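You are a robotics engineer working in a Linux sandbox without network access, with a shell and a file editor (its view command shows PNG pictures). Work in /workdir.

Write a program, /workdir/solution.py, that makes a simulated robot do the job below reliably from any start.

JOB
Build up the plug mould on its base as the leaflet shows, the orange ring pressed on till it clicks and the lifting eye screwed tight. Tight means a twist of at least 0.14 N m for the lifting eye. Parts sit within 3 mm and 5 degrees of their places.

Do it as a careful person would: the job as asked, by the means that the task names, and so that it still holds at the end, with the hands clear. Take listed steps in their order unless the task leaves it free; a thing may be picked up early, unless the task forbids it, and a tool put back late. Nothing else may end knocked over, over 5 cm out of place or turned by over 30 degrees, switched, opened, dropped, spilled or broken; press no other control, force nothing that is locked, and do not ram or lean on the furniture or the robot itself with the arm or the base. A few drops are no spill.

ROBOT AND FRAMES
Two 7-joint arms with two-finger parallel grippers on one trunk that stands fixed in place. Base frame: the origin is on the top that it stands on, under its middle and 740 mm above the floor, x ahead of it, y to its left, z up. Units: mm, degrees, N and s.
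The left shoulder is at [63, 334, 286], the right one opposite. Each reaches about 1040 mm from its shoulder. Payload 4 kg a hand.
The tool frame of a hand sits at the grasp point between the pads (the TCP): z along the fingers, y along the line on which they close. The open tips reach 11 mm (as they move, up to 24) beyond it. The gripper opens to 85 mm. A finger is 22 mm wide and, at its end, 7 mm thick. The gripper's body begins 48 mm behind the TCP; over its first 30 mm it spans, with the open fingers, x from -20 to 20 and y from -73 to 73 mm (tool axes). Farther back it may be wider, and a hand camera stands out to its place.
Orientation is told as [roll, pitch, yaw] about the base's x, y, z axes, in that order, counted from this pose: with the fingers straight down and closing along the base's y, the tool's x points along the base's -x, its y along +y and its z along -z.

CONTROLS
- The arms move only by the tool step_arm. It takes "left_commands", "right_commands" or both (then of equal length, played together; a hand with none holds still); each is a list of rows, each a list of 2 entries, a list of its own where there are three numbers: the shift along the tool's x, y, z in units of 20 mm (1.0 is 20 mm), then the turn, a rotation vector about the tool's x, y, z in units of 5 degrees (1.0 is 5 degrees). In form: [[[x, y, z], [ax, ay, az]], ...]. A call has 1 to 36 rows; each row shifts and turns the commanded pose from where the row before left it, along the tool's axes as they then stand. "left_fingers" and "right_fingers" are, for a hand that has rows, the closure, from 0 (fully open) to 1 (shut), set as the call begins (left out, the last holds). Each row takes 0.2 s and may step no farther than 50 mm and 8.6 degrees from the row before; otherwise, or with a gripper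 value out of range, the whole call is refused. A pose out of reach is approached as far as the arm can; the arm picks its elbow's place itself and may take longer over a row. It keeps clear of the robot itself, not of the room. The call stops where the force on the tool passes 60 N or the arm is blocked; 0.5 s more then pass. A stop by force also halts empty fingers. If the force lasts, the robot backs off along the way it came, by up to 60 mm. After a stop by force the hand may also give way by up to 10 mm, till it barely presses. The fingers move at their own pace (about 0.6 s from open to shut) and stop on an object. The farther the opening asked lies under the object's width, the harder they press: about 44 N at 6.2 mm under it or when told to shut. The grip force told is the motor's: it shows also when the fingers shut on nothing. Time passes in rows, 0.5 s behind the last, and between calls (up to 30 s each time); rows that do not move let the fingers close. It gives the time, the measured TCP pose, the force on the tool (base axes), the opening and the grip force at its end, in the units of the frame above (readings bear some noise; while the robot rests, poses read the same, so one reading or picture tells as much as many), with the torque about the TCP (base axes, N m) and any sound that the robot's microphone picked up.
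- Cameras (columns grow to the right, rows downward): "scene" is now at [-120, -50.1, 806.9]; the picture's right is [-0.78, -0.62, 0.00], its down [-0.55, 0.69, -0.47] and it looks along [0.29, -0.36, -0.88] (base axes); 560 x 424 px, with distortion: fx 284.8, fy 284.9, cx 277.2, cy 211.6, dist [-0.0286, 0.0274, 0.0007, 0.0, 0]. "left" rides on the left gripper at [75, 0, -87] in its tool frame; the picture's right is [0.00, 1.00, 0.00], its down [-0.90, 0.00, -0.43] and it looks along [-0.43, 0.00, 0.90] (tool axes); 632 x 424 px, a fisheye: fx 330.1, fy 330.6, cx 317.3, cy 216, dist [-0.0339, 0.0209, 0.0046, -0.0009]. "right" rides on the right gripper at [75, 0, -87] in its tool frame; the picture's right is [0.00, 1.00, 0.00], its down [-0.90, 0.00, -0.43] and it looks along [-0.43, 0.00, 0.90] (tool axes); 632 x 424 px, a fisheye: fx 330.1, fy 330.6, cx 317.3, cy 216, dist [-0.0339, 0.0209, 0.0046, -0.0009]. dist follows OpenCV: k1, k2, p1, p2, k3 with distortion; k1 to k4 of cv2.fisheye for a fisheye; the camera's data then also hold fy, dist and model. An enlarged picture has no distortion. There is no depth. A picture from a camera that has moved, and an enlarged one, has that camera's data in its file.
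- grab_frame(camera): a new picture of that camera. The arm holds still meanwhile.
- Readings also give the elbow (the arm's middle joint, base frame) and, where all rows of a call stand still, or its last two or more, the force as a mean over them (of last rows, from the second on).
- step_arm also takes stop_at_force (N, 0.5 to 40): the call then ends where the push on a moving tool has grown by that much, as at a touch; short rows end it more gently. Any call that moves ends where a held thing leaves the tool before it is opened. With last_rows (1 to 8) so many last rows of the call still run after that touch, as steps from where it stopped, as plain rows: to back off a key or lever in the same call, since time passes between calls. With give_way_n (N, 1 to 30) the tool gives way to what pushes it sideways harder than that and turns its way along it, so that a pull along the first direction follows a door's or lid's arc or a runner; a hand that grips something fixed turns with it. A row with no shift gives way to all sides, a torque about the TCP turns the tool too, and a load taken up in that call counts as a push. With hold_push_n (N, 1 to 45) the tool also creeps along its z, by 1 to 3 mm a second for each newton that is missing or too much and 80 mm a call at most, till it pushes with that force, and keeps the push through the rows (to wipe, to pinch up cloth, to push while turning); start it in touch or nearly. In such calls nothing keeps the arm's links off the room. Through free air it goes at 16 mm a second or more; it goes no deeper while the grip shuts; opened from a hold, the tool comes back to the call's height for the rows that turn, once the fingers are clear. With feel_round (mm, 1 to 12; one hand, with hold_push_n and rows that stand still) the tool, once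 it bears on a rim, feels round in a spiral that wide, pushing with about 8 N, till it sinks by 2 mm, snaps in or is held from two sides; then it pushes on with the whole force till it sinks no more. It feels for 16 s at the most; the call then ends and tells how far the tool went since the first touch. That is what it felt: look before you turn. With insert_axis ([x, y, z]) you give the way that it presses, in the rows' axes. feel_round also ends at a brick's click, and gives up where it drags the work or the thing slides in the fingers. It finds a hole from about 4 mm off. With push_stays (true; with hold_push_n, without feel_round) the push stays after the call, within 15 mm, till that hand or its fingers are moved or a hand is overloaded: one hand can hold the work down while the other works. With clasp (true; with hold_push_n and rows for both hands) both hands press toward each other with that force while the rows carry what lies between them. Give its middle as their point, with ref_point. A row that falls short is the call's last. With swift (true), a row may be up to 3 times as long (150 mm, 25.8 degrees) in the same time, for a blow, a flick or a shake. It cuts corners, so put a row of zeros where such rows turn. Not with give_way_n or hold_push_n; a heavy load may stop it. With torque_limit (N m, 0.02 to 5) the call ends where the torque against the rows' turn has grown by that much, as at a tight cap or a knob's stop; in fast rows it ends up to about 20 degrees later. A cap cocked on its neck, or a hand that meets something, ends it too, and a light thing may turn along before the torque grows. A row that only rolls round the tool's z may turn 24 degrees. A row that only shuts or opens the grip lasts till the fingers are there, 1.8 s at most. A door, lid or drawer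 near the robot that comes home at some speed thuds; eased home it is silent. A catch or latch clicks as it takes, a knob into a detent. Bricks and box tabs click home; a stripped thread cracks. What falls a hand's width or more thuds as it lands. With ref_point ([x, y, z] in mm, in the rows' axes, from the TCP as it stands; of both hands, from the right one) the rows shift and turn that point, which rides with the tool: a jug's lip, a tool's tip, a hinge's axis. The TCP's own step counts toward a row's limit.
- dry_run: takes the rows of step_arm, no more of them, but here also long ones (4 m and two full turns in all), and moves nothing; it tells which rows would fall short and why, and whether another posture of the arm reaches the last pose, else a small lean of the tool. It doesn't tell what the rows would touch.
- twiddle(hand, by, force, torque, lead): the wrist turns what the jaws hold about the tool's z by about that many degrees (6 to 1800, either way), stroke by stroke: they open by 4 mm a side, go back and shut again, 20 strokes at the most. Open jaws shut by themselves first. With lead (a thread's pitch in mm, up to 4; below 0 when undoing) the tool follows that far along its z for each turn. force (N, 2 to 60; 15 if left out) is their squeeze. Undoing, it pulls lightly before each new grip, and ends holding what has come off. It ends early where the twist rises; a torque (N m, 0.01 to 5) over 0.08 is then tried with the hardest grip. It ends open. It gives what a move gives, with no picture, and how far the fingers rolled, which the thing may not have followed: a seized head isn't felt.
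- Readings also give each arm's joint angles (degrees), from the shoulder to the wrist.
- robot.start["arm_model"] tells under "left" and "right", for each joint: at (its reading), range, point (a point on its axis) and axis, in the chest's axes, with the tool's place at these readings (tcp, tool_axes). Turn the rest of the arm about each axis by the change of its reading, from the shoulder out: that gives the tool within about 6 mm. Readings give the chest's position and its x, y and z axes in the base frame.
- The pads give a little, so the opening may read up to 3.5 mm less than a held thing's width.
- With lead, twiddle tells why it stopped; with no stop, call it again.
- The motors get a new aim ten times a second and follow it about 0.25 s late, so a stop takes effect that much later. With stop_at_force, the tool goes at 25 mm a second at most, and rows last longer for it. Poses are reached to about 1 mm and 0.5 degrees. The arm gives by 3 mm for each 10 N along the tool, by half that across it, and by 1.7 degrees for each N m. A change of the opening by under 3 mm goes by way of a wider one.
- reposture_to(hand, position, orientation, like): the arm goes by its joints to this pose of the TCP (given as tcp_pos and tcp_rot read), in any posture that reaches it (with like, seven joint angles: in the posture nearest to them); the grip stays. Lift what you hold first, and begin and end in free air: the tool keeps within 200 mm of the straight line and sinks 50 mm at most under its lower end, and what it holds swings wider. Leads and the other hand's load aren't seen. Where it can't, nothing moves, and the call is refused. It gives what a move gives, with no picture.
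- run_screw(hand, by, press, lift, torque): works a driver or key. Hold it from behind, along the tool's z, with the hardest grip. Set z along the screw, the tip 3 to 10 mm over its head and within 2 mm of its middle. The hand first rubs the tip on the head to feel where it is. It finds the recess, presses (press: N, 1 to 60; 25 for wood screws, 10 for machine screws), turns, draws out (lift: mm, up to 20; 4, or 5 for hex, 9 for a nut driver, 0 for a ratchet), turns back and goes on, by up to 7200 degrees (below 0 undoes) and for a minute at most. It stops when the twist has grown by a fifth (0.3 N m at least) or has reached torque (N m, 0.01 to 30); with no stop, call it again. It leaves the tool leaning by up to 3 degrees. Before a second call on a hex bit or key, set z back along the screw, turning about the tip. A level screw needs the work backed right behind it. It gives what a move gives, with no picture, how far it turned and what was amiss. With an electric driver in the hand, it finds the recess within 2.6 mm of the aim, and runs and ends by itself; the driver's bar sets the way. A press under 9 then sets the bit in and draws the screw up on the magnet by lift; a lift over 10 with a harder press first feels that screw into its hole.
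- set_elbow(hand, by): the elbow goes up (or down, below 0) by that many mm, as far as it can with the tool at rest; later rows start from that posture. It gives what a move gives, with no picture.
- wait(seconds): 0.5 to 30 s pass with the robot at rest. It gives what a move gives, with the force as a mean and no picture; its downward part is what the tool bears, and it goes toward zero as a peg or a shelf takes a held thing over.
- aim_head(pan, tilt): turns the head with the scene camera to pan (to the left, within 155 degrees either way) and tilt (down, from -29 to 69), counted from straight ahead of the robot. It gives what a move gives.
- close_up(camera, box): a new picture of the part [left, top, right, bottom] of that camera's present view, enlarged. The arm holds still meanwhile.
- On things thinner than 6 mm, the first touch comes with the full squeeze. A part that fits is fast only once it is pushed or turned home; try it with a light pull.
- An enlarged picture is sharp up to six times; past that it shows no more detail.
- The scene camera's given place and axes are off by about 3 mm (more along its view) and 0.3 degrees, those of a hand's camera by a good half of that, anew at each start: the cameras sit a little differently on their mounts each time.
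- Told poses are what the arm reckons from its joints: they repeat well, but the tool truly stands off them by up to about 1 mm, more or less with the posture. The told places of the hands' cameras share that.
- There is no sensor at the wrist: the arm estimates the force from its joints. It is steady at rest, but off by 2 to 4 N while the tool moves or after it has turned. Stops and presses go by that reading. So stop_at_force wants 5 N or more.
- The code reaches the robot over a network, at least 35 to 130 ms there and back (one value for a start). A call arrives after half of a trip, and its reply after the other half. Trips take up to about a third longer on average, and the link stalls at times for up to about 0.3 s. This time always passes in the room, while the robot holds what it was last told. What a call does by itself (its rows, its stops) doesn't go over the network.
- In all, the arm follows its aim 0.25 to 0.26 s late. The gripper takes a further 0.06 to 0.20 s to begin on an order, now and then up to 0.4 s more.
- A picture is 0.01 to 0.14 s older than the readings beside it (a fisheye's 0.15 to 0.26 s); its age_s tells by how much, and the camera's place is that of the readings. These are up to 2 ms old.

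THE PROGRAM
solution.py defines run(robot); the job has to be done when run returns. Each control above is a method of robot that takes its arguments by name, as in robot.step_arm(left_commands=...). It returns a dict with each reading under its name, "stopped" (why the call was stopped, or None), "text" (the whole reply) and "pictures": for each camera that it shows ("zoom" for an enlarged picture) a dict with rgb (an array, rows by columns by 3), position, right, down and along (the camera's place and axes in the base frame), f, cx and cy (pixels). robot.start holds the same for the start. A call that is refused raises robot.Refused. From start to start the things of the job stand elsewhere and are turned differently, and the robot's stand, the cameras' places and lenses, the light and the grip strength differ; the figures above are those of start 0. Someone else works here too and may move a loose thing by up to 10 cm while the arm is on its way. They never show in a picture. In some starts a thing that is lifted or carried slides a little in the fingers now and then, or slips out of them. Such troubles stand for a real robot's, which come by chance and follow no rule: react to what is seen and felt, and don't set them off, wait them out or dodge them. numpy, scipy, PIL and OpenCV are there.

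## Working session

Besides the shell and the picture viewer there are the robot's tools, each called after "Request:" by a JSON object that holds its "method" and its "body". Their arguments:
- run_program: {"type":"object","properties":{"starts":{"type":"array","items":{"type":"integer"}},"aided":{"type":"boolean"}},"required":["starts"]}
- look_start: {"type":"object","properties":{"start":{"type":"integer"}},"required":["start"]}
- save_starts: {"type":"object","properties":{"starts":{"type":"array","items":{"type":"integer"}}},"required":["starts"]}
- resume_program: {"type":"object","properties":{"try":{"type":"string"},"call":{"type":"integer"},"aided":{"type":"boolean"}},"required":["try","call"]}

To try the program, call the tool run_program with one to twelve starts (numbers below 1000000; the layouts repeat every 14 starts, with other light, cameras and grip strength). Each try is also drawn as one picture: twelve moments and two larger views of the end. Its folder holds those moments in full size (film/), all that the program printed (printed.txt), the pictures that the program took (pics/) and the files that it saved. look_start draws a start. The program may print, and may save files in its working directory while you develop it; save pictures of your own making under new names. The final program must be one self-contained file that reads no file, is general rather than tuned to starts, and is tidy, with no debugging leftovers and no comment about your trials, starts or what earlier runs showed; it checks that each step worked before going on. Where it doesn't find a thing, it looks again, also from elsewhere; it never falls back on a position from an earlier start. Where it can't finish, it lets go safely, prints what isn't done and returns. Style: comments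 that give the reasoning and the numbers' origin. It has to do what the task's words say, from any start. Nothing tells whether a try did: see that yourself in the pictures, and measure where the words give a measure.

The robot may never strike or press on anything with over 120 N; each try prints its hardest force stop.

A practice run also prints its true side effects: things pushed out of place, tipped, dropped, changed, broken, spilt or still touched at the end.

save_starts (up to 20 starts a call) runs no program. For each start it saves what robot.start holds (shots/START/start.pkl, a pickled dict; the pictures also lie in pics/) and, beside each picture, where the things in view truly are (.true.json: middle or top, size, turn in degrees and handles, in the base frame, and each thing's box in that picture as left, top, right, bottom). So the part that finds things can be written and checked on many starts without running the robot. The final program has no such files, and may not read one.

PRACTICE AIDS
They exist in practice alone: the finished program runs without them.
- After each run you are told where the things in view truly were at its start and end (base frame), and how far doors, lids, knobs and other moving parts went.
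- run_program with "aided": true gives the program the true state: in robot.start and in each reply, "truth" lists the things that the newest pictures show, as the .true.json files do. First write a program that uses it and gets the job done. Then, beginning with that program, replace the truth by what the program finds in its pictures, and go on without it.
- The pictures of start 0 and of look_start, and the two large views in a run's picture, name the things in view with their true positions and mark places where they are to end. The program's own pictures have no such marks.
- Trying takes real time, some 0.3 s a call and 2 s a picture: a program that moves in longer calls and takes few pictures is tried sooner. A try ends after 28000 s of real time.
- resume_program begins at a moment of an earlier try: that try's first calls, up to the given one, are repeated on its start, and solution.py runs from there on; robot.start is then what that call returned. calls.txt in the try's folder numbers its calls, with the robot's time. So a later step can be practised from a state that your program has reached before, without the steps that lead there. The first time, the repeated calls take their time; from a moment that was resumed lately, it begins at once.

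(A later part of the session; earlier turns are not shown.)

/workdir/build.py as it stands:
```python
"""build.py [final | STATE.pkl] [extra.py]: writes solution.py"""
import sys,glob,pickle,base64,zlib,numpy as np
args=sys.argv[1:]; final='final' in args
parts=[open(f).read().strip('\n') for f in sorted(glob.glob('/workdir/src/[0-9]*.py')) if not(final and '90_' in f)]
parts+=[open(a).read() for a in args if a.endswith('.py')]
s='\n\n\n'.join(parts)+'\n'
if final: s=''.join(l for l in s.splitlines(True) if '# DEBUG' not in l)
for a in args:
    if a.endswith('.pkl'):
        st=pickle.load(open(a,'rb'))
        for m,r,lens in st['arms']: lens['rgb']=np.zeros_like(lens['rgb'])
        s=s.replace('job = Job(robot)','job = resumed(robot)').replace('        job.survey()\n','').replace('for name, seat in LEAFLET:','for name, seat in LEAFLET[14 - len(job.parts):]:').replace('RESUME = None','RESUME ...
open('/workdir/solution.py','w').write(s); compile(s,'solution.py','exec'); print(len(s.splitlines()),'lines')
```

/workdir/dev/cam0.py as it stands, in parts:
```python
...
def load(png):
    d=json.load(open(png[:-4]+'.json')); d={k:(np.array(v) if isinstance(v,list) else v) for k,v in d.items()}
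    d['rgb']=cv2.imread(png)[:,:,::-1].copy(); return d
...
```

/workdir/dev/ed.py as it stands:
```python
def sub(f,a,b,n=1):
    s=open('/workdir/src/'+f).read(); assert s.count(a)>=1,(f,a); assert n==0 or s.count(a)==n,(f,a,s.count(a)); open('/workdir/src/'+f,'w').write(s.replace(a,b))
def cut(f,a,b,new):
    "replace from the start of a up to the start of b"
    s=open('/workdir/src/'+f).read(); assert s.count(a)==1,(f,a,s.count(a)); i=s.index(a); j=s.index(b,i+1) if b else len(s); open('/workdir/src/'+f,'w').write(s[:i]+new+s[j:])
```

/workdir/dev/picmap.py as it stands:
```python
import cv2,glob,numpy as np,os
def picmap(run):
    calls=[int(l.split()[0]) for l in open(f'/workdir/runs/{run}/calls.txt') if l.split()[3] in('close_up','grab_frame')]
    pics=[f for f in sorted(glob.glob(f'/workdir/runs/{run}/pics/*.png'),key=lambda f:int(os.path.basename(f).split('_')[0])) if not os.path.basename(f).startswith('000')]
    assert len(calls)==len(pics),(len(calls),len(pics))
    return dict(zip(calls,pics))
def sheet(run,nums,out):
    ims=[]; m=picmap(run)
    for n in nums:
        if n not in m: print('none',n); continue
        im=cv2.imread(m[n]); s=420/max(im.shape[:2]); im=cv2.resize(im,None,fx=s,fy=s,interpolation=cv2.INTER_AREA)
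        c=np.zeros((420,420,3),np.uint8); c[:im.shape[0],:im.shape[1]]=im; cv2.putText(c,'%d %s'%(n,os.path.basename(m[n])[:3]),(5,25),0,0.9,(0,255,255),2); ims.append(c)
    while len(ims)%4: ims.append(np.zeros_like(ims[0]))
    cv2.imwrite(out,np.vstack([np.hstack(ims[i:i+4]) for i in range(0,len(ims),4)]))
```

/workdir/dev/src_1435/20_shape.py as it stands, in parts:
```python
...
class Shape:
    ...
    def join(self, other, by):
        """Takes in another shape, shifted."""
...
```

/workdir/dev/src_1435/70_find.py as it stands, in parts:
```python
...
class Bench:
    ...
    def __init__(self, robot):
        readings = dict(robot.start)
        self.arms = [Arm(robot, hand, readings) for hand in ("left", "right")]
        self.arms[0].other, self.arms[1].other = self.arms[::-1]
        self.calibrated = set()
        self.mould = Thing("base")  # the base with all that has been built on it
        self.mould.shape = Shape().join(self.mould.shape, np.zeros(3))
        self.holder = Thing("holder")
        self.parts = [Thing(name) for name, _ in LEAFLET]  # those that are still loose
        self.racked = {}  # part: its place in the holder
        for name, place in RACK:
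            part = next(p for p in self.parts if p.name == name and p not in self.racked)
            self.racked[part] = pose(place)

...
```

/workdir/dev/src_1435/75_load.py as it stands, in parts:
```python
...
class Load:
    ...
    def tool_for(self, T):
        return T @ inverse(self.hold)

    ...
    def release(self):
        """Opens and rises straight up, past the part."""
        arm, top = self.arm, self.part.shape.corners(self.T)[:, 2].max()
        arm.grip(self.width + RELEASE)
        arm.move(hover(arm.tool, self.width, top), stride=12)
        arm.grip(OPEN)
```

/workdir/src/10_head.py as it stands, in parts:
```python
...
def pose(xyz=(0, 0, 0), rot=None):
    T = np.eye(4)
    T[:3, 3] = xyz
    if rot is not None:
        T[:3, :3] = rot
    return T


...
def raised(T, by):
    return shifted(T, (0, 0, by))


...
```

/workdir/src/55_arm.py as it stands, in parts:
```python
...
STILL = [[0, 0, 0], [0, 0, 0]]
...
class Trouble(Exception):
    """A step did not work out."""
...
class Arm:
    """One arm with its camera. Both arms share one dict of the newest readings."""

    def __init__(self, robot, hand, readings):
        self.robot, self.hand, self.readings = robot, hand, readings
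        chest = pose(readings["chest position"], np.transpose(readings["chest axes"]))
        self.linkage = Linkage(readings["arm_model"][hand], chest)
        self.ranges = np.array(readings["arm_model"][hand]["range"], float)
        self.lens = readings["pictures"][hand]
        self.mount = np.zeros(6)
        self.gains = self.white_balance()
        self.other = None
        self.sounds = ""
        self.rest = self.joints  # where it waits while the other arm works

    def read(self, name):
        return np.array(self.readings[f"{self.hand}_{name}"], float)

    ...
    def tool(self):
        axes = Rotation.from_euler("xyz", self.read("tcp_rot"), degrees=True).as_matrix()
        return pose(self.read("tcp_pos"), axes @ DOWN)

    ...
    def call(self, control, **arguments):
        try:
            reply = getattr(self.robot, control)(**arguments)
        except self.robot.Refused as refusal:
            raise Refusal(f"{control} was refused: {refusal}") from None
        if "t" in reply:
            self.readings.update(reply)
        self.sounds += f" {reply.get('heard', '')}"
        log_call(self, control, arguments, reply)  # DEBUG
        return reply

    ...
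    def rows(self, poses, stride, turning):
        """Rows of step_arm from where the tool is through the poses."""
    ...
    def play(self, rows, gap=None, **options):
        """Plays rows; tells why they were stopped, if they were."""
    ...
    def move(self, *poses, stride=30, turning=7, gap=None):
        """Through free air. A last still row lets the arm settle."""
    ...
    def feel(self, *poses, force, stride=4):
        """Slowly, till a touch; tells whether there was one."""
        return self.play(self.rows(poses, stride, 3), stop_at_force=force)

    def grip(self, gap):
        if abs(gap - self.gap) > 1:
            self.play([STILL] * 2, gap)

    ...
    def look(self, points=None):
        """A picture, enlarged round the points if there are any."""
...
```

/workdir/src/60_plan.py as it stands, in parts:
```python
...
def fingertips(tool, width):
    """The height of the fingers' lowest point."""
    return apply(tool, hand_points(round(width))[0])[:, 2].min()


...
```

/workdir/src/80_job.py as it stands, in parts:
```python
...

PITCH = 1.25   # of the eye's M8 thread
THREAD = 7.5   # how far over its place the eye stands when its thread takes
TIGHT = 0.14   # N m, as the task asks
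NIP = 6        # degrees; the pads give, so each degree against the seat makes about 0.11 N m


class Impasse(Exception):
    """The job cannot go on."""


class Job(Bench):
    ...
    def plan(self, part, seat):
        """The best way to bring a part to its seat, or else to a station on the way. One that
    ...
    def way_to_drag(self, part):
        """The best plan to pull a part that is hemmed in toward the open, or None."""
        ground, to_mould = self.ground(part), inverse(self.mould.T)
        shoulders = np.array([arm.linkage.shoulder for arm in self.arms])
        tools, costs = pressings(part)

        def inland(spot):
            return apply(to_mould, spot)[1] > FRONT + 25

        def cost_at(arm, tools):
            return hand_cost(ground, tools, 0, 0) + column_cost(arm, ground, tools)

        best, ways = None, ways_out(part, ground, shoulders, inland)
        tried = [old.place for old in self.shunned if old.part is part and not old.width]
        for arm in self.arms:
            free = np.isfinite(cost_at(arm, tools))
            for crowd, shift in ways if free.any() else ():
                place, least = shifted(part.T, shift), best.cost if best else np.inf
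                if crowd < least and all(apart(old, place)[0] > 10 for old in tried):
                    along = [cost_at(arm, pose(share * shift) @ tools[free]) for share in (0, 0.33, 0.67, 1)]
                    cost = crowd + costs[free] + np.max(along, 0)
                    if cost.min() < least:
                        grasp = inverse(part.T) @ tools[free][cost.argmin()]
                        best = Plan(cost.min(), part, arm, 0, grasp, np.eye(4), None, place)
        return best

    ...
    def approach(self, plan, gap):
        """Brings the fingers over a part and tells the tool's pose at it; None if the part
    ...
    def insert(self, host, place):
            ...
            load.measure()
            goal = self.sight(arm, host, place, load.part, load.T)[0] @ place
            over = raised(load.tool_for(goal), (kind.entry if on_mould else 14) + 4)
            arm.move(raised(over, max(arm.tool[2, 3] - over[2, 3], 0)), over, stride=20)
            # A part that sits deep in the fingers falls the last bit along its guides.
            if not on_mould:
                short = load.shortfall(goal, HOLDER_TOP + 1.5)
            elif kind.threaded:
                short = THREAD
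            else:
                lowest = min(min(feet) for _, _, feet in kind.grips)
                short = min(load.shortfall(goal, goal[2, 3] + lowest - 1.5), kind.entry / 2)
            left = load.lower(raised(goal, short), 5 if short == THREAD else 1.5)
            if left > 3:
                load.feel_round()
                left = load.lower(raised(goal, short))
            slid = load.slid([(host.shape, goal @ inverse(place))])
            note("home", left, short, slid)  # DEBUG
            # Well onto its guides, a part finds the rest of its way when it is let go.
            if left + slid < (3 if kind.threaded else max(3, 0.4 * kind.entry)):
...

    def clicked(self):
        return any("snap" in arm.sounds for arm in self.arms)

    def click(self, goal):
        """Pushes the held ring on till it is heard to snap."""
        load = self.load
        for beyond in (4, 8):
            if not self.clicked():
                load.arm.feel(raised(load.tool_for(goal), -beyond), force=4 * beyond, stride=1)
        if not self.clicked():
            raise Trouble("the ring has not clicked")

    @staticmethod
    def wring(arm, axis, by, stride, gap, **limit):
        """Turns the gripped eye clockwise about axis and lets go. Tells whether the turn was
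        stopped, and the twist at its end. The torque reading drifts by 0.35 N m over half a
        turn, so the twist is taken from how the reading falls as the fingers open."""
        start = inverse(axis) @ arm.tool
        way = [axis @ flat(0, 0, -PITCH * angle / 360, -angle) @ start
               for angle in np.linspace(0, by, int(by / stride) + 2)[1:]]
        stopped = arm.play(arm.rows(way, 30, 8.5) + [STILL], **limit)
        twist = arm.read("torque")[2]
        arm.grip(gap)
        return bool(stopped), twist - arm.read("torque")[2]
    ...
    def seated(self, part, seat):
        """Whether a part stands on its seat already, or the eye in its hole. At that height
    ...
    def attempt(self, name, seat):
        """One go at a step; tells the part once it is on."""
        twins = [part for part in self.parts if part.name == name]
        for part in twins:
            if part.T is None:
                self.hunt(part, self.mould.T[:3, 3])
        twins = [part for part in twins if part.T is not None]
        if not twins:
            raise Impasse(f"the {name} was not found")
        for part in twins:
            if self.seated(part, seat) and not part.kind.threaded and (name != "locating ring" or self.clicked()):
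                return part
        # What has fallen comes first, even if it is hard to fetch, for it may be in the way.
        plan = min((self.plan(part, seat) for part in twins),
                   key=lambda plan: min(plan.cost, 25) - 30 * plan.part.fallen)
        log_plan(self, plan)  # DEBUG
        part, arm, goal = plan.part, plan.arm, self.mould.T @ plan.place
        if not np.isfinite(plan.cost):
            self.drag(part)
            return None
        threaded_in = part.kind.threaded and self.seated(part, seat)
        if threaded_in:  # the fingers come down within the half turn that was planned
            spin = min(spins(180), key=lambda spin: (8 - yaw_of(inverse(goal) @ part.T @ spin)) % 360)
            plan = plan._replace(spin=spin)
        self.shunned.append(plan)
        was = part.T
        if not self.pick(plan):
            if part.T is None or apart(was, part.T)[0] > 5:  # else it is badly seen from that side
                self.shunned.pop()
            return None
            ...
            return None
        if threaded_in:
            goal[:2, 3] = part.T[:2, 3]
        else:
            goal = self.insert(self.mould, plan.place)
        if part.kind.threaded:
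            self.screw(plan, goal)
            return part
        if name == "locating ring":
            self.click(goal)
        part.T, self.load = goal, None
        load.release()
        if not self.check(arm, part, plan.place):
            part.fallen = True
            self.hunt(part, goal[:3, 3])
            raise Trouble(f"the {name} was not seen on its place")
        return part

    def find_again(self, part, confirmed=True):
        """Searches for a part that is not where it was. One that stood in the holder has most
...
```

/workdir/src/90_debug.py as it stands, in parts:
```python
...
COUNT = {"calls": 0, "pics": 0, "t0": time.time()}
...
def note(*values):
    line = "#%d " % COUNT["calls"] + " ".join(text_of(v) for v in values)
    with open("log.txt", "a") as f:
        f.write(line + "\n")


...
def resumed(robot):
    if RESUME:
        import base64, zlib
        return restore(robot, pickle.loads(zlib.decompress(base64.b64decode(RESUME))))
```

```bash
cd /workdir && grep -l "pop" runs/0[23]*/log.txt; grep -h -o "heard: .*" runs/0[23]*/log.txt | cut -c1-30 | sort | uniq -c; python3 - <<'E'
exec(open('/workdir/dev/ed.py').read())
sub('55_arm.py','''        self.sounds = ""
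        self.rest''','''        self.rest''')
sub('55_arm.py','''        self.sounds += f" {reply.get('heard', '')}"
''','''        self.readings["sounds"] += reply.get("heard") or ""
''')
sub('55_arm.py','''Both arms share one dict of the newest readings."""''','''Both arms share one dict of the newest readings and all sounds."""''')
sub('70_find.py','readings = dict(robot.start)','readings = dict(robot.start, sounds="")')
sub('80_job.py','''        for arm in self.arms:
            arm.sounds = ""
''','')
sub('80_job.py','''NIP = 6  ''','''RING = "locating ring"
BESIDE_BUSH = 26  # at this opening the fingertips bear on the ring, clear of the bush's 22 mm head
NIP = 6  ''')
sub('80_job.py','''                short = THREAD
            else:''','''                short = THREAD
            elif load.part.name == RING:  # a snap that comes between two calls might not be heard
                short = 3
            else:''')
cut('80_job.py','    def clicked(self):','    @staticmethod','''    def clicked(self):
        """Whether the ring has been heard to snap on, and not to pop off since."""
        sounds = self.arms[0].readings["sounds"]
        return sounds.rfind("snap") > sounds.rfind("pop")

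    def press(self, plan):
        """Presses on a ring that has not been heard to snap; tells whether it is home. It must
        not be lifted, for it would take the plate along if it is fast after all. The snap takes
        5 N, so a ring that bears 18 N at its proper height is home, heard or not."""
        arm, take = plan.arm, self.approach(plan, BESIDE_BUSH)
        if take is None:
            return False
        top = (self.mould.T @ plan.place)[2, 3] + plan.part.kind.height
        home = raised(take, top - fingertips(take, BESIDE_BUSH))
        touched = arm.feel(raised(home, 4), raised(home, -20), force=18, stride=2)
        left = arm.tool[2, 3] - home[2, 3]
        note("press", touched, left, arm.read("contact_force"), self.clicked())  # DEBUG
        arm.move(raised(home, 22), stride=8)
        if not (self.clicked() or touched and -4 < left < 2):
            raise Trouble("the ring does not go home")
        return True

''')
sub('80_job.py','''            if self.seated(part, seat) and not part.kind.threaded and (name != "locating ring" or self.clicked()):''','''            if self.seated(part, seat) and not part.kind.threaded and (name != RING or self.clicked()):''')
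sub('80_job.py','''        threaded_in = part.kind.threaded and self.seated(part, seat)
''','''        if name == RING and self.seated(part, seat):
            self.shunned.append(plan)
            return part if self.press(plan) else None
        threaded_in = part.kind.threaded and self.seated(part, seat)
''')
sub('80_job.py','''        if name == "locating ring":
            self.click(goal)
        part.T, self.load = goal, None
        load.release()
''','''        part.T, self.load = goal, None
        if name == RING:  # the arm gives, so 6 mm beyond the place make a push of 10 N or more
            arm.feel(raised(load.tool_for(goal), -6), force=16, stride=1)
            note("pushed", arm.tool[2, 3] - load.tool_for(goal)[2, 3], arm.read("contact_force"))  # DEBUG
        load.release()
''')
sub('80_job.py','''            raise Trouble(f"the {name} was not seen on its place")
''','''            raise Trouble(f"the {name} was not seen on its place")
        if name == RING and not self.clicked():
            raise Trouble("the ring was not heard to click")
''')
s=open('/workdir/src/80_job.py').read()
a=s.index('PITCH ='); b=s.index('class Impasse'); 
s=s[:a]+'''PITCH = 1.25   # of the eye's M8 thread
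THREAD = 7.5   # how far over its place the eye stands when its thread takes
TIGHT = 0.14   # N m, as the task asks
NIP = 6        # degrees; the pads give, so each degree against the seat makes about 0.11 N m

RING = "locating ring"
BESIDE_BUSH = 26  # at this opening the fingertips bear on the ring, clear of the bush's 22 mm head


'''+s[b:]
open('/workdir/src/80_job.py','w').write(s)
E
grep -n "sounds" src/*.py | cut -c1-140
cat > dev/x_ring3.py <<'E'
def run(robot):
    job = resumed(robot)
    arm = job.arms[0]; arm.readings["sounds"] = ""
    ring = job.parts[0]; seat = np.array((0, 0, 90.0))
    def truth(tag):
        arm.look()
        things = COUNT["truth"]; things = things["things"] if isinstance(things, dict) else things
        print(tag, [(t["name"][:5], t["centre"], t.get("foot_top_z")) for t in things if t["name"] in ("locating ring", "sprue bush", "cavity plate")], repr(arm.readings["sounds"]))
    home = arm.tool
    ring.T = job.mould.T @ pose(seat)
    arm.play(arm.rows([raised(home, 8)], 3, 3) + [STILL]); arm.grip(50); arm.move(raised(home, 35)); truth("released")
    print("silent ring:", job.attempt(RING, seat) is not None); truth("pressed")
    arm.move(raised(home, 35), gap=50); arm.move(raised(home, 6)); arm.move(home); arm.grip(0); arm.move(raised(home, 8), stride=3); truth("pried")
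    arm.grip(50); arm.move(raised(home, 35)); truth("loose")
    print("loose ring:", job.attempt(RING, seat) is not None); truth("pressed")
E
python3 build.py dev/states/s53.pkl dev/x_ring3.py
```

```text
runs/035_start53/log.txt
      1 heard: pop
     31 heard: snap
     11 heard: thud
      3 heard: thud | stopped in row 1
      1 heard: thud | stopped in row 2
      1 heard: thud, thud, thud
src/55_arm.py:22:    """One arm with its camera. Both arms share one dict of the newest readings and all sounds."""
src/55_arm.py:58:        self.readings["sounds"] += reply.get("heard") or ""
src/70_find.py:191:        readings = dict(robot.start, sounds="")
src/80_job.py:290:        sounds = self.arms[0].readings["sounds"]
src/80_job.py:291:        return sounds.rfind("snap") > sounds.rfind("pop")
resume at call 305
2583 lines
```

Request:
{"method": "resume_program", "body": {"try": "033_start53", "call": 305, "aided": true}}

```text
start 53: the program ran to its end; ended at 617 s after 38 calls; force stops 0; side effects: none; picture: runs/036_start53/film.png
truly, at the start (base frame, mm): ejector plate middle [381.0, -613.0, 32.0], turned 80.0 degrees; core plate middle [278.0, -614.0, 9.0], turned 91.0 degrees; cavity plate middle [28.0, -579.0, 11.0], turned 101.0 degrees; return spring middle [65.0, -242.0, 29.0], turned 90.0 degrees; spacer block middle [350.0, -281.0, 17.0], turned 56.0 degrees; core insert middle [331.0, -345.0, 11.0], turned 54.0 degrees; guide pillar middle [125.0, -242.0, 21.0], turned 90.0 degrees; return spring middle [65.0, -182.0, 29.0], turned 90.0 degrees; spacer block middle [367.0, -178.0, 17.0], turned 73.0 degrees; core insert middle [183.0, -235.0, 11.0], turned 66.0 degrees; guide pillar middle [125.0, -182.0, 21.0],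 turned 90.0 degrees; sprue bush middle [125.0, -122.0, 21.0], turned 90.0 degrees; locating ring middle [203.0, -52.0, 6.0], turned -130.0 degrees; lifting eye middle [65.0, -122.0, 33.0], turned 90.0 degrees; spare coil middle [297.0, 49.0, 14.0], turned 98.0 degrees; brown kit box left front ear middle [329.0, 167.0, 2.0], turned to -0.0 degrees (shut 90.0, open 0.0)
truly, at the end (base frame, mm): ejector plate middle [222.0, -402.0, 48.0], turned 90.0 degrees; core plate middle [222.0, -402.0, 59.0], turned 90.0 degrees; cavity plate middle [222.0, -402.0, 79.0], turned 90.0 degrees; spacer block middle [222.0, -336.0, 33.0], turned 90.0 degrees; guide pillar middle [208.0, -336.0, 72.0], turned 45.0 degrees; spacer block middle [222.0, -468.0, 33.0], turned -90.0 degrees; guide pillar middle [208.0, -468.0, 72.0], turned 166.0 degrees; sprue bush middle [222.0, -402.0, 85.0], turned 165.0 degrees; locating ring middle [222.0, -402.0, 96.0], turned 77.0 degrees; lifting eye middle [65.0, -122.0, 33.0], turned 90.0 degrees; pin holder middle [95.0, -182.0, 14.0], turned 90.0 degrees; brown kit box inner wall middle [376.0, 270.0, 2.0], turned to 0.0 degrees (shut 90.0, open 0.0); brown kit box wall top middle [351.0, 270.0, 2.0], turned to -0.0 degrees (shut 90.0, open 0.0); brown kit box right front ear middle [329.0, 373.0, 2.0], turned to -0.0 degrees (shut 90.0, open 0.0); brown kit box front wall middle [326.0, 270.0, 2.0], turned to -0.0 degrees (shut 90.0, open 0.0); leaflet middle [-146.0, -354.0, 133.0], turned 88.0 degrees
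truly, parts that move: brown kit box left front ear turns from 90 (shut) to 0 (open) degrees: -0 at the start, -0 to -0 on the way, -0 at the end; brown kit box inner wall turns from 90 (shut) to 0 (open) degrees: 0 at the start, 0 to 0 on the way, 0 at the end; brown kit box wall top turns from 90 (shut) to 0 (open) degrees: -0 at the start, -0 to -0 on the way, -0 at the end; brown kit box right front ear turns from 90 (shut) to 0 (open) degrees: -0 at the start, -0 to -0 on the way, -0 at the end; brown kit box front wall turns from 90 (shut) to 0 (open) degrees: -0 at the start, -0 to -0 on the way, -0 at the end
released [('cavit', [222.0, -403.0, 79.0], [68.0, 90.0]), ('sprue', [222.0, -404.0, 85.0], [69.0, 102.0]), ('locat', [222.0, -403.0, 96.0], [90.0, 101.0])] ''
silent ring: True
pressed [('cavit', [222.0, -403.0, 79.0], [68.0, 90.0]), ('sprue', [222.0, -404.0, 85.0], [69.0, 102.0]), ('locat', [222.0, -403.0, 96.0], [90.0, 101.0])] ''
pried [('cavit', [222.0, -403.0, 88.0], [76.0, 99.0]), ('sprue', [222.0, -404.0, 94.0], [77.0, 111.0]), ('locat', [222.0, -403.0, 104.0], [99.0, 110.0])] ''
loose [('cavit', [222.0, -402.0, 79.0], [68.0, 90.0]), ('sprue', [222.0, -402.0, 85.0], [69.0, 102.0]), ('locat', [222.0, -402.0, 96.0], [90.0, 101.0])] ''
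loose ring: True
pressed [('cavit', [222.0, -402.0, 79.0], [68.0, 90.0]), ('sprue', [222.0, -402.0, 85.0], [69.0, 102.0]), ('locat', [222.0, -402.0, 96.0], [90.0, 101.0])] ''
```

```bash
cd /workdir && grep -E "press|seen|PLAN" runs/036_start53/log.txt | cut -c1-260; cat > dev/x_ring3.py <<'E'
def run(robot):
    job = resumed(robot)
    arm = job.arms[0]; arm.readings["sounds"] = ""
    ring = job.parts[0]; seat = np.array((0, 0, 90.0))
    def truth(tag):
        arm.look()
        things = COUNT["truth"]; things = things["things"] if isinstance(things, dict) else things
        print(tag, [(t["name"][:5], t["centre"], t.get("foot_top_z")) for t in things if t["name"] in ("locating ring", "sprue bush", "cavity plate")], repr(arm.readings["sounds"]))
    home = arm.tool
    ring.T = job.mould.T @ pose(seat)
    arm.play(arm.rows([raised(home, 11)], 3, 3) + [STILL] * 3)
    for deep in (0, -2, -4):
        arm.grip(50); arm.look(); arm.move(raised(home, 6)); arm.move(raised(home, deep)); arm.grip(0); arm.play([STILL] * 3)
        if "pop" in arm.readings["sounds"]: break
    arm.move(raised(home, 6), stride=3); truth("pried")
    arm.grip(50); arm.move(raised(home, 35)); truth("loose")
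    print("loose ring:", job.attempt(RING, seat) is not None); truth("pressed")
E
python3 build.py dev/states/s53.pkl dev/x_ring3.py
```

```text
#311 PLAN locating ring to base <0.0 0.0 90.0 yaw -30.0 tilt 0.0> left cost 0.35 width 42 tilt 16 z 26.4 yaw 60>60
#318 seen locating ring <222.5 -402.9 90.5 yaw 90.2 tilt 0.1> moved [1.20 0.22 0.50] 0.98 TRUE [-0.52 -0.12 0.00] tilt 0 (0)
#320 press stopped in row 13 (left hand): the force on the tool changed by as much as was asked; the commanded pose now lies on the row's line, as far along as the tool got 0.52 [0.30 0.10 4.30] False
#332 PLAN locating ring to base <0.0 0.0 90.0 yaw 60.0 tilt 0.0> right cost 0.51 width 42 tilt -16 z 26.4 yaw 150>150
#339 seen locating ring <223.3 -402.5 91.4 yaw 90.2 tilt 0.1> moved [0.82 0.38 1.41] 0.96 TRUE [-1.33 0.52 -0.91] tilt 0 (0)
#341 press stopped in row 9 (right hand): the force on the tool changed by as much as was asked; the commanded pose now lies on the row's line, as far along as the tool got 0.42 [3.20 1.40 2.40] False
resume at call 305
2585 lines
```

Request:
{"method": "resume_program", "body": {"try": "033_start53", "call": 305, "aided": true}}

```text
start 53: the program ran to its end; ended at 613 s after 39 calls; force stops 0; side effects: none; picture: runs/037_start53/film.png
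truly, at the start (base frame, mm): ejector plate middle [381.0, -613.0, 32.0], turned 80.0 degrees; core plate middle [278.0, -614.0, 9.0], turned 91.0 degrees; cavity plate middle [28.0, -579.0, 11.0], turned 101.0 degrees; return spring middle [65.0, -242.0, 29.0], turned 90.0 degrees; spacer block middle [350.0, -281.0, 17.0], turned 56.0 degrees; core insert middle [331.0, -345.0, 11.0], turned 54.0 degrees; guide pillar middle [125.0, -242.0, 21.0], turned 90.0 degrees; return spring middle [65.0, -182.0, 29.0], turned 90.0 degrees; spacer block middle [367.0, -178.0, 17.0], turned 73.0 degrees; core insert middle [183.0, -235.0, 11.0], turned 66.0 degrees; guide pillar middle [125.0, -182.0, 21.0], turned 90.0 degrees; sprue bush middle [125.0, -122.0, 21.0], turned 90.0 degrees; locating ring middle [203.0, -52.0, 6.0], turned -130.0 degrees; lifting eye middle [65.0, -122.0, 33.0], turned 90.0 degrees; spare coil middle [297.0, 49.0, 14.0], turned 98.0 degrees; brown kit box left front ear middle [329.0, 167.0, 2.0], turned to -0.0 degrees (shut 90.0, open 0.0)
truly, at the end (base frame, mm): ejector plate middle [222.0, -402.0, 48.0], turned 90.0 degrees; core plate middle [222.0, -402.0, 59.0], turned 90.0 degrees; cavity plate middle [222.0, -403.0, 79.0], turned 90.0 degrees; spacer block middle [222.0, -336.0, 33.0], turned 90.0 degrees; spacer block middle [222.0, -468.0, 33.0], turned -90.0 degrees; guide pillar middle [208.0, -468.0, 72.0], turned 166.0 degrees; sprue bush middle [222.0, -403.0, 85.0], turned 165.0 degrees; locating ring middle [222.0, -403.0, 96.0], turned 75.0 degrees; lifting eye middle [65.0, -122.0, 33.0], turned 90.0 degrees; filter bowl middle [202.0, -840.0, 88.0], turned 90.0 degrees; pin holder middle [95.0, -182.0, 14.0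], turned 90.0 degrees; baffle nut middle [202.0, -840.0, 87.0], turned 90.0 degrees; new element middle [202.0, -840.0, 61.0], turned -90.0 degrees; leaflet middle [-146.0, -354.0, 133.0], turned 88.0 degrees; clogged element middle [272.0, -1000.0, 21.0], turned -90.0 degrees; spares tray middle [272.0, -1000.0, 6.0], turned 90.0 degrees
truly, parts that move: brown kit box left front ear turns from 90 (shut) to 0 (open) degrees: -0 at the start, -0 to -0 on the way, -0 at the end
pried [('cavit', [222.0, -402.0, 79.0], [68.0, 90.0]), ('sprue', [222.0, -402.0, 85.0], [69.0, 102.0]), ('locat', [222.0, -403.0, 100.0], [94.0, 106.0])] 'pop'
loose [('cavit', [222.0, -402.0, 79.0], [68.0, 90.0]), ('sprue', [222.0, -402.0, 85.0], [69.0, 102.0]), ('locat', [222.0, -403.0, 97.0], [91.0, 102.0])] 'pop'
loose ring: True
pressed [('cavit', [222.0, -403.0, 79.0], [68.0, 90.0]), ('sprue', [222.0, -403.0, 85.0], [69.0, 102.0]), ('locat', [222.0, -403.0, 96.0], [90.0, 101.0])] 'popsnap'
```

```bash
cd /workdir && grep -E "press|seen|PLAN|heard" runs/037_start53/log.txt | cut -c1-260; python3 - <<'E'
exec(open('/workdir/dev/picmap.py').read())
m=picmap('033_start64')
import itertools
L=[l.split() for l in open('runs/033_start64/calls.txt')]
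print(' '.join('%s:%s'%(l[0],l[3][:3]) for l in L[70:200]))
print(sorted(m)[:70])
E
```

```text
#329   ! step_arm left heard: pop
#333 PLAN locating ring to base <0.0 0.0 90.0 yaw -30.0 tilt 0.0> left cost 0.35 width 42 tilt 16 z 26.4 yaw 60>60
#340 seen locating ring <222.4 -402.6 91.2 yaw 90.2 tilt 0.1> moved [1.07 0.52 1.20] 0.95 TRUE [-0.38 -0.42 0.30] tilt 0 (0)
#342   ! step_arm left heard: snap | stopped in row 14 (left hand): TOUCH
#342 press stopped in row 14 (left hand): the force on the tool changed by as much as was asked; the commanded pose now lies on the row's line, as far along as the tool got 0.32 [-1.00 1.70 2.30] True
71:ste 72:ste 73:dry 74:dry 75:dry 76:dry 77:ste 78:ste 79:clo 80:clo 81:ste 82:ste 83:ste 84:clo 85:ste 86:ste 87:ste 88:ste 89:clo 90:ste 91:rep 92:dry 93:ste 94:clo 95:ste 96:ste 97:ste 98:ste 99:dry 100:ste 101:clo 102:clo 103:ste 104:ste 105:clo 106:ste 107:ste 108:ste 109:clo 110:ste 111:rep 112:dry 113:ste 114:clo 115:ste 116:ste 117:ste 118:ste 119:ste 120:rep 121:ste 122:clo 123:clo 124:rep 125:rep 126:clo 127:rep 128:rep 129:dry 130:ste 131:clo 132:ste 133:ste 134:ste 135:ste 136:dry 137:ste 138:clo 139:clo 140:ste 141:ste 142:clo 143:ste 144:ste 145:ste 146:ste 147:clo 148:ste 149:rep 150:rep 151:dry 152:ste 153:clo 154:ste 155:ste 156:ste 157:ste 158:dry 159:ste 160:clo 161:ste 162:ste 163:ste 164:ste 165:ste 166:ste 167:ste 168:rep 169:rep 170:dry 171:ste 172:clo 173:ste 174:ste 175:ste 176:ste 177:dry 178:ste 179:clo 180:clo 181:ste 182:ste 183:clo 184:ste 185:ste 186:ste 187:ste 188:clo 189:ste 190:rep 191:dry 192:ste 193:clo 194:ste 195:ste 196:ste 197:ste 198:dry 199:ste 200:clo
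[3, 4, 5, 6, 7, 8, 9, 10, 11, 12, 14, 15, 18, 19, 20, 21, 22, 23, 27, 35, 36, 39, 43, 48, 55, 56, 59, 63, 68, 79, 80, 84, 89, 94, 101, 102, 105, 109, 114, 122, 123, 126, 131, 138, 139, 142, 147, 153, 160, 172, 179, 180, 183, 188, 193, 200, 201, 204, 209, 214, 221, 222, 225, 229, 234, 241, 242, 245, 249, 254]
```

```bash
cd /workdir && cp -r src dev/src_1645 && python3 - <<'E'
exec(open('/workdir/dev/picmap.py').read())
sheet('033_start64',[114,122,126,131,153,160,172,179],'/tmp/s64.png')
import json
m=picmap('033_start64')
for n in (114,131,153,160,172,179): j=json.load(open(m[n][:-3]+'json')); print(n,j['position'],j['along'])
E
sed -n '112,120p;150,172p' runs/033_start64/calls.txt | tr '\n' ';'
```

```text
114 [378.2, -104.4, 162.4] [-0.1456, 0.4034, -0.9033]
131 [367.8, -75.8, 140.8] [-0.2243, 0.6235, -0.7489]
153 [280.1, -654.3, 136.2] [-0.1879, 0.5215, -0.8323]
160 [311.9, -510.0, 124.6] [0.0006, 0.5525, -0.8335]
172 [312.9, -468.6, 165.7] [-0.0014, 0.1644, -0.9864]
179 [291.8, -348.8, 228.5] [0.0013, 0.1639, -0.9864]
112 215.1 s dry_run;113 216.9 s step_arm;114 217.1 s close_up;115 218.7 s step_arm;116 221.1 s step_arm;117 222.8 s step_arm;118 224.4 s step_arm;119 226.6 s step_arm;120 228.8 s reposture_to;150 307.1 s reposture_to;151 307.2 s dry_run;152 309.2 s step_arm;153 309.4 s close_up;154 311.1 s step_arm;155 313.2 s step_arm;156 314.9 s step_arm;157 316.6 s step_arm;158 316.9 s dry_run;159 324.8 s step_arm;160 324.9 s close_up;161 326.2 s step_arm;162 327.8 s step_arm;163 329.7 s step_arm;164 331.4 s step_arm;165 332.4 s step_arm;166 333.7 s step_arm;167 335.5 s step_arm;168 339.5 s reposture_to;169 343.3 s reposture_to;170 343.4 s dry_run;171 345.6 s step_arm;172 345.8 s close_up;
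```

View /tmp/s64.png

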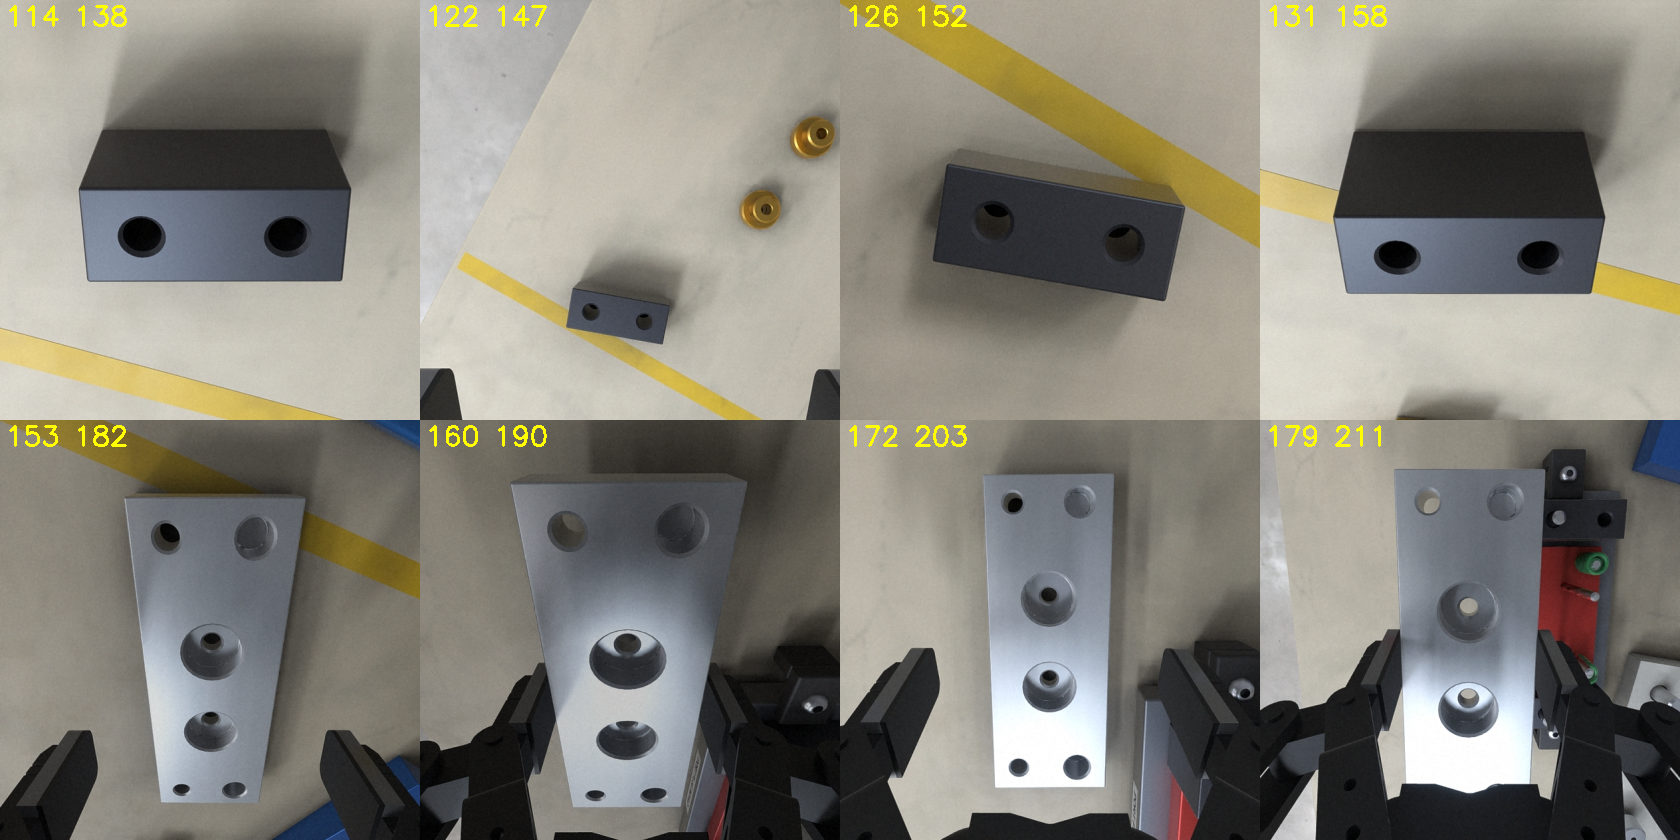

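```bash
cd /workdir && ls src && python3 build.py final && wc -l solution.py && awk 'length>115' solution.py | wc -l && grep -n -i -E "note\(|show\(|debug|truth|start [0-9]|trial|earlier run" solution.py | head; python3 -m pyflakes solution.py 2>&1 | head
```

```text
10_head.py
20_shape.py
25_parts.py
30_view.py
35_fit.py
40_hand.py
50_kin.py
55_arm.py
60_plan.py
70_find.py
75_load.py
80_job.py
90_debug.py
2420 lines
2420 solution.py
0
python3.13: No module named pyflakes
```

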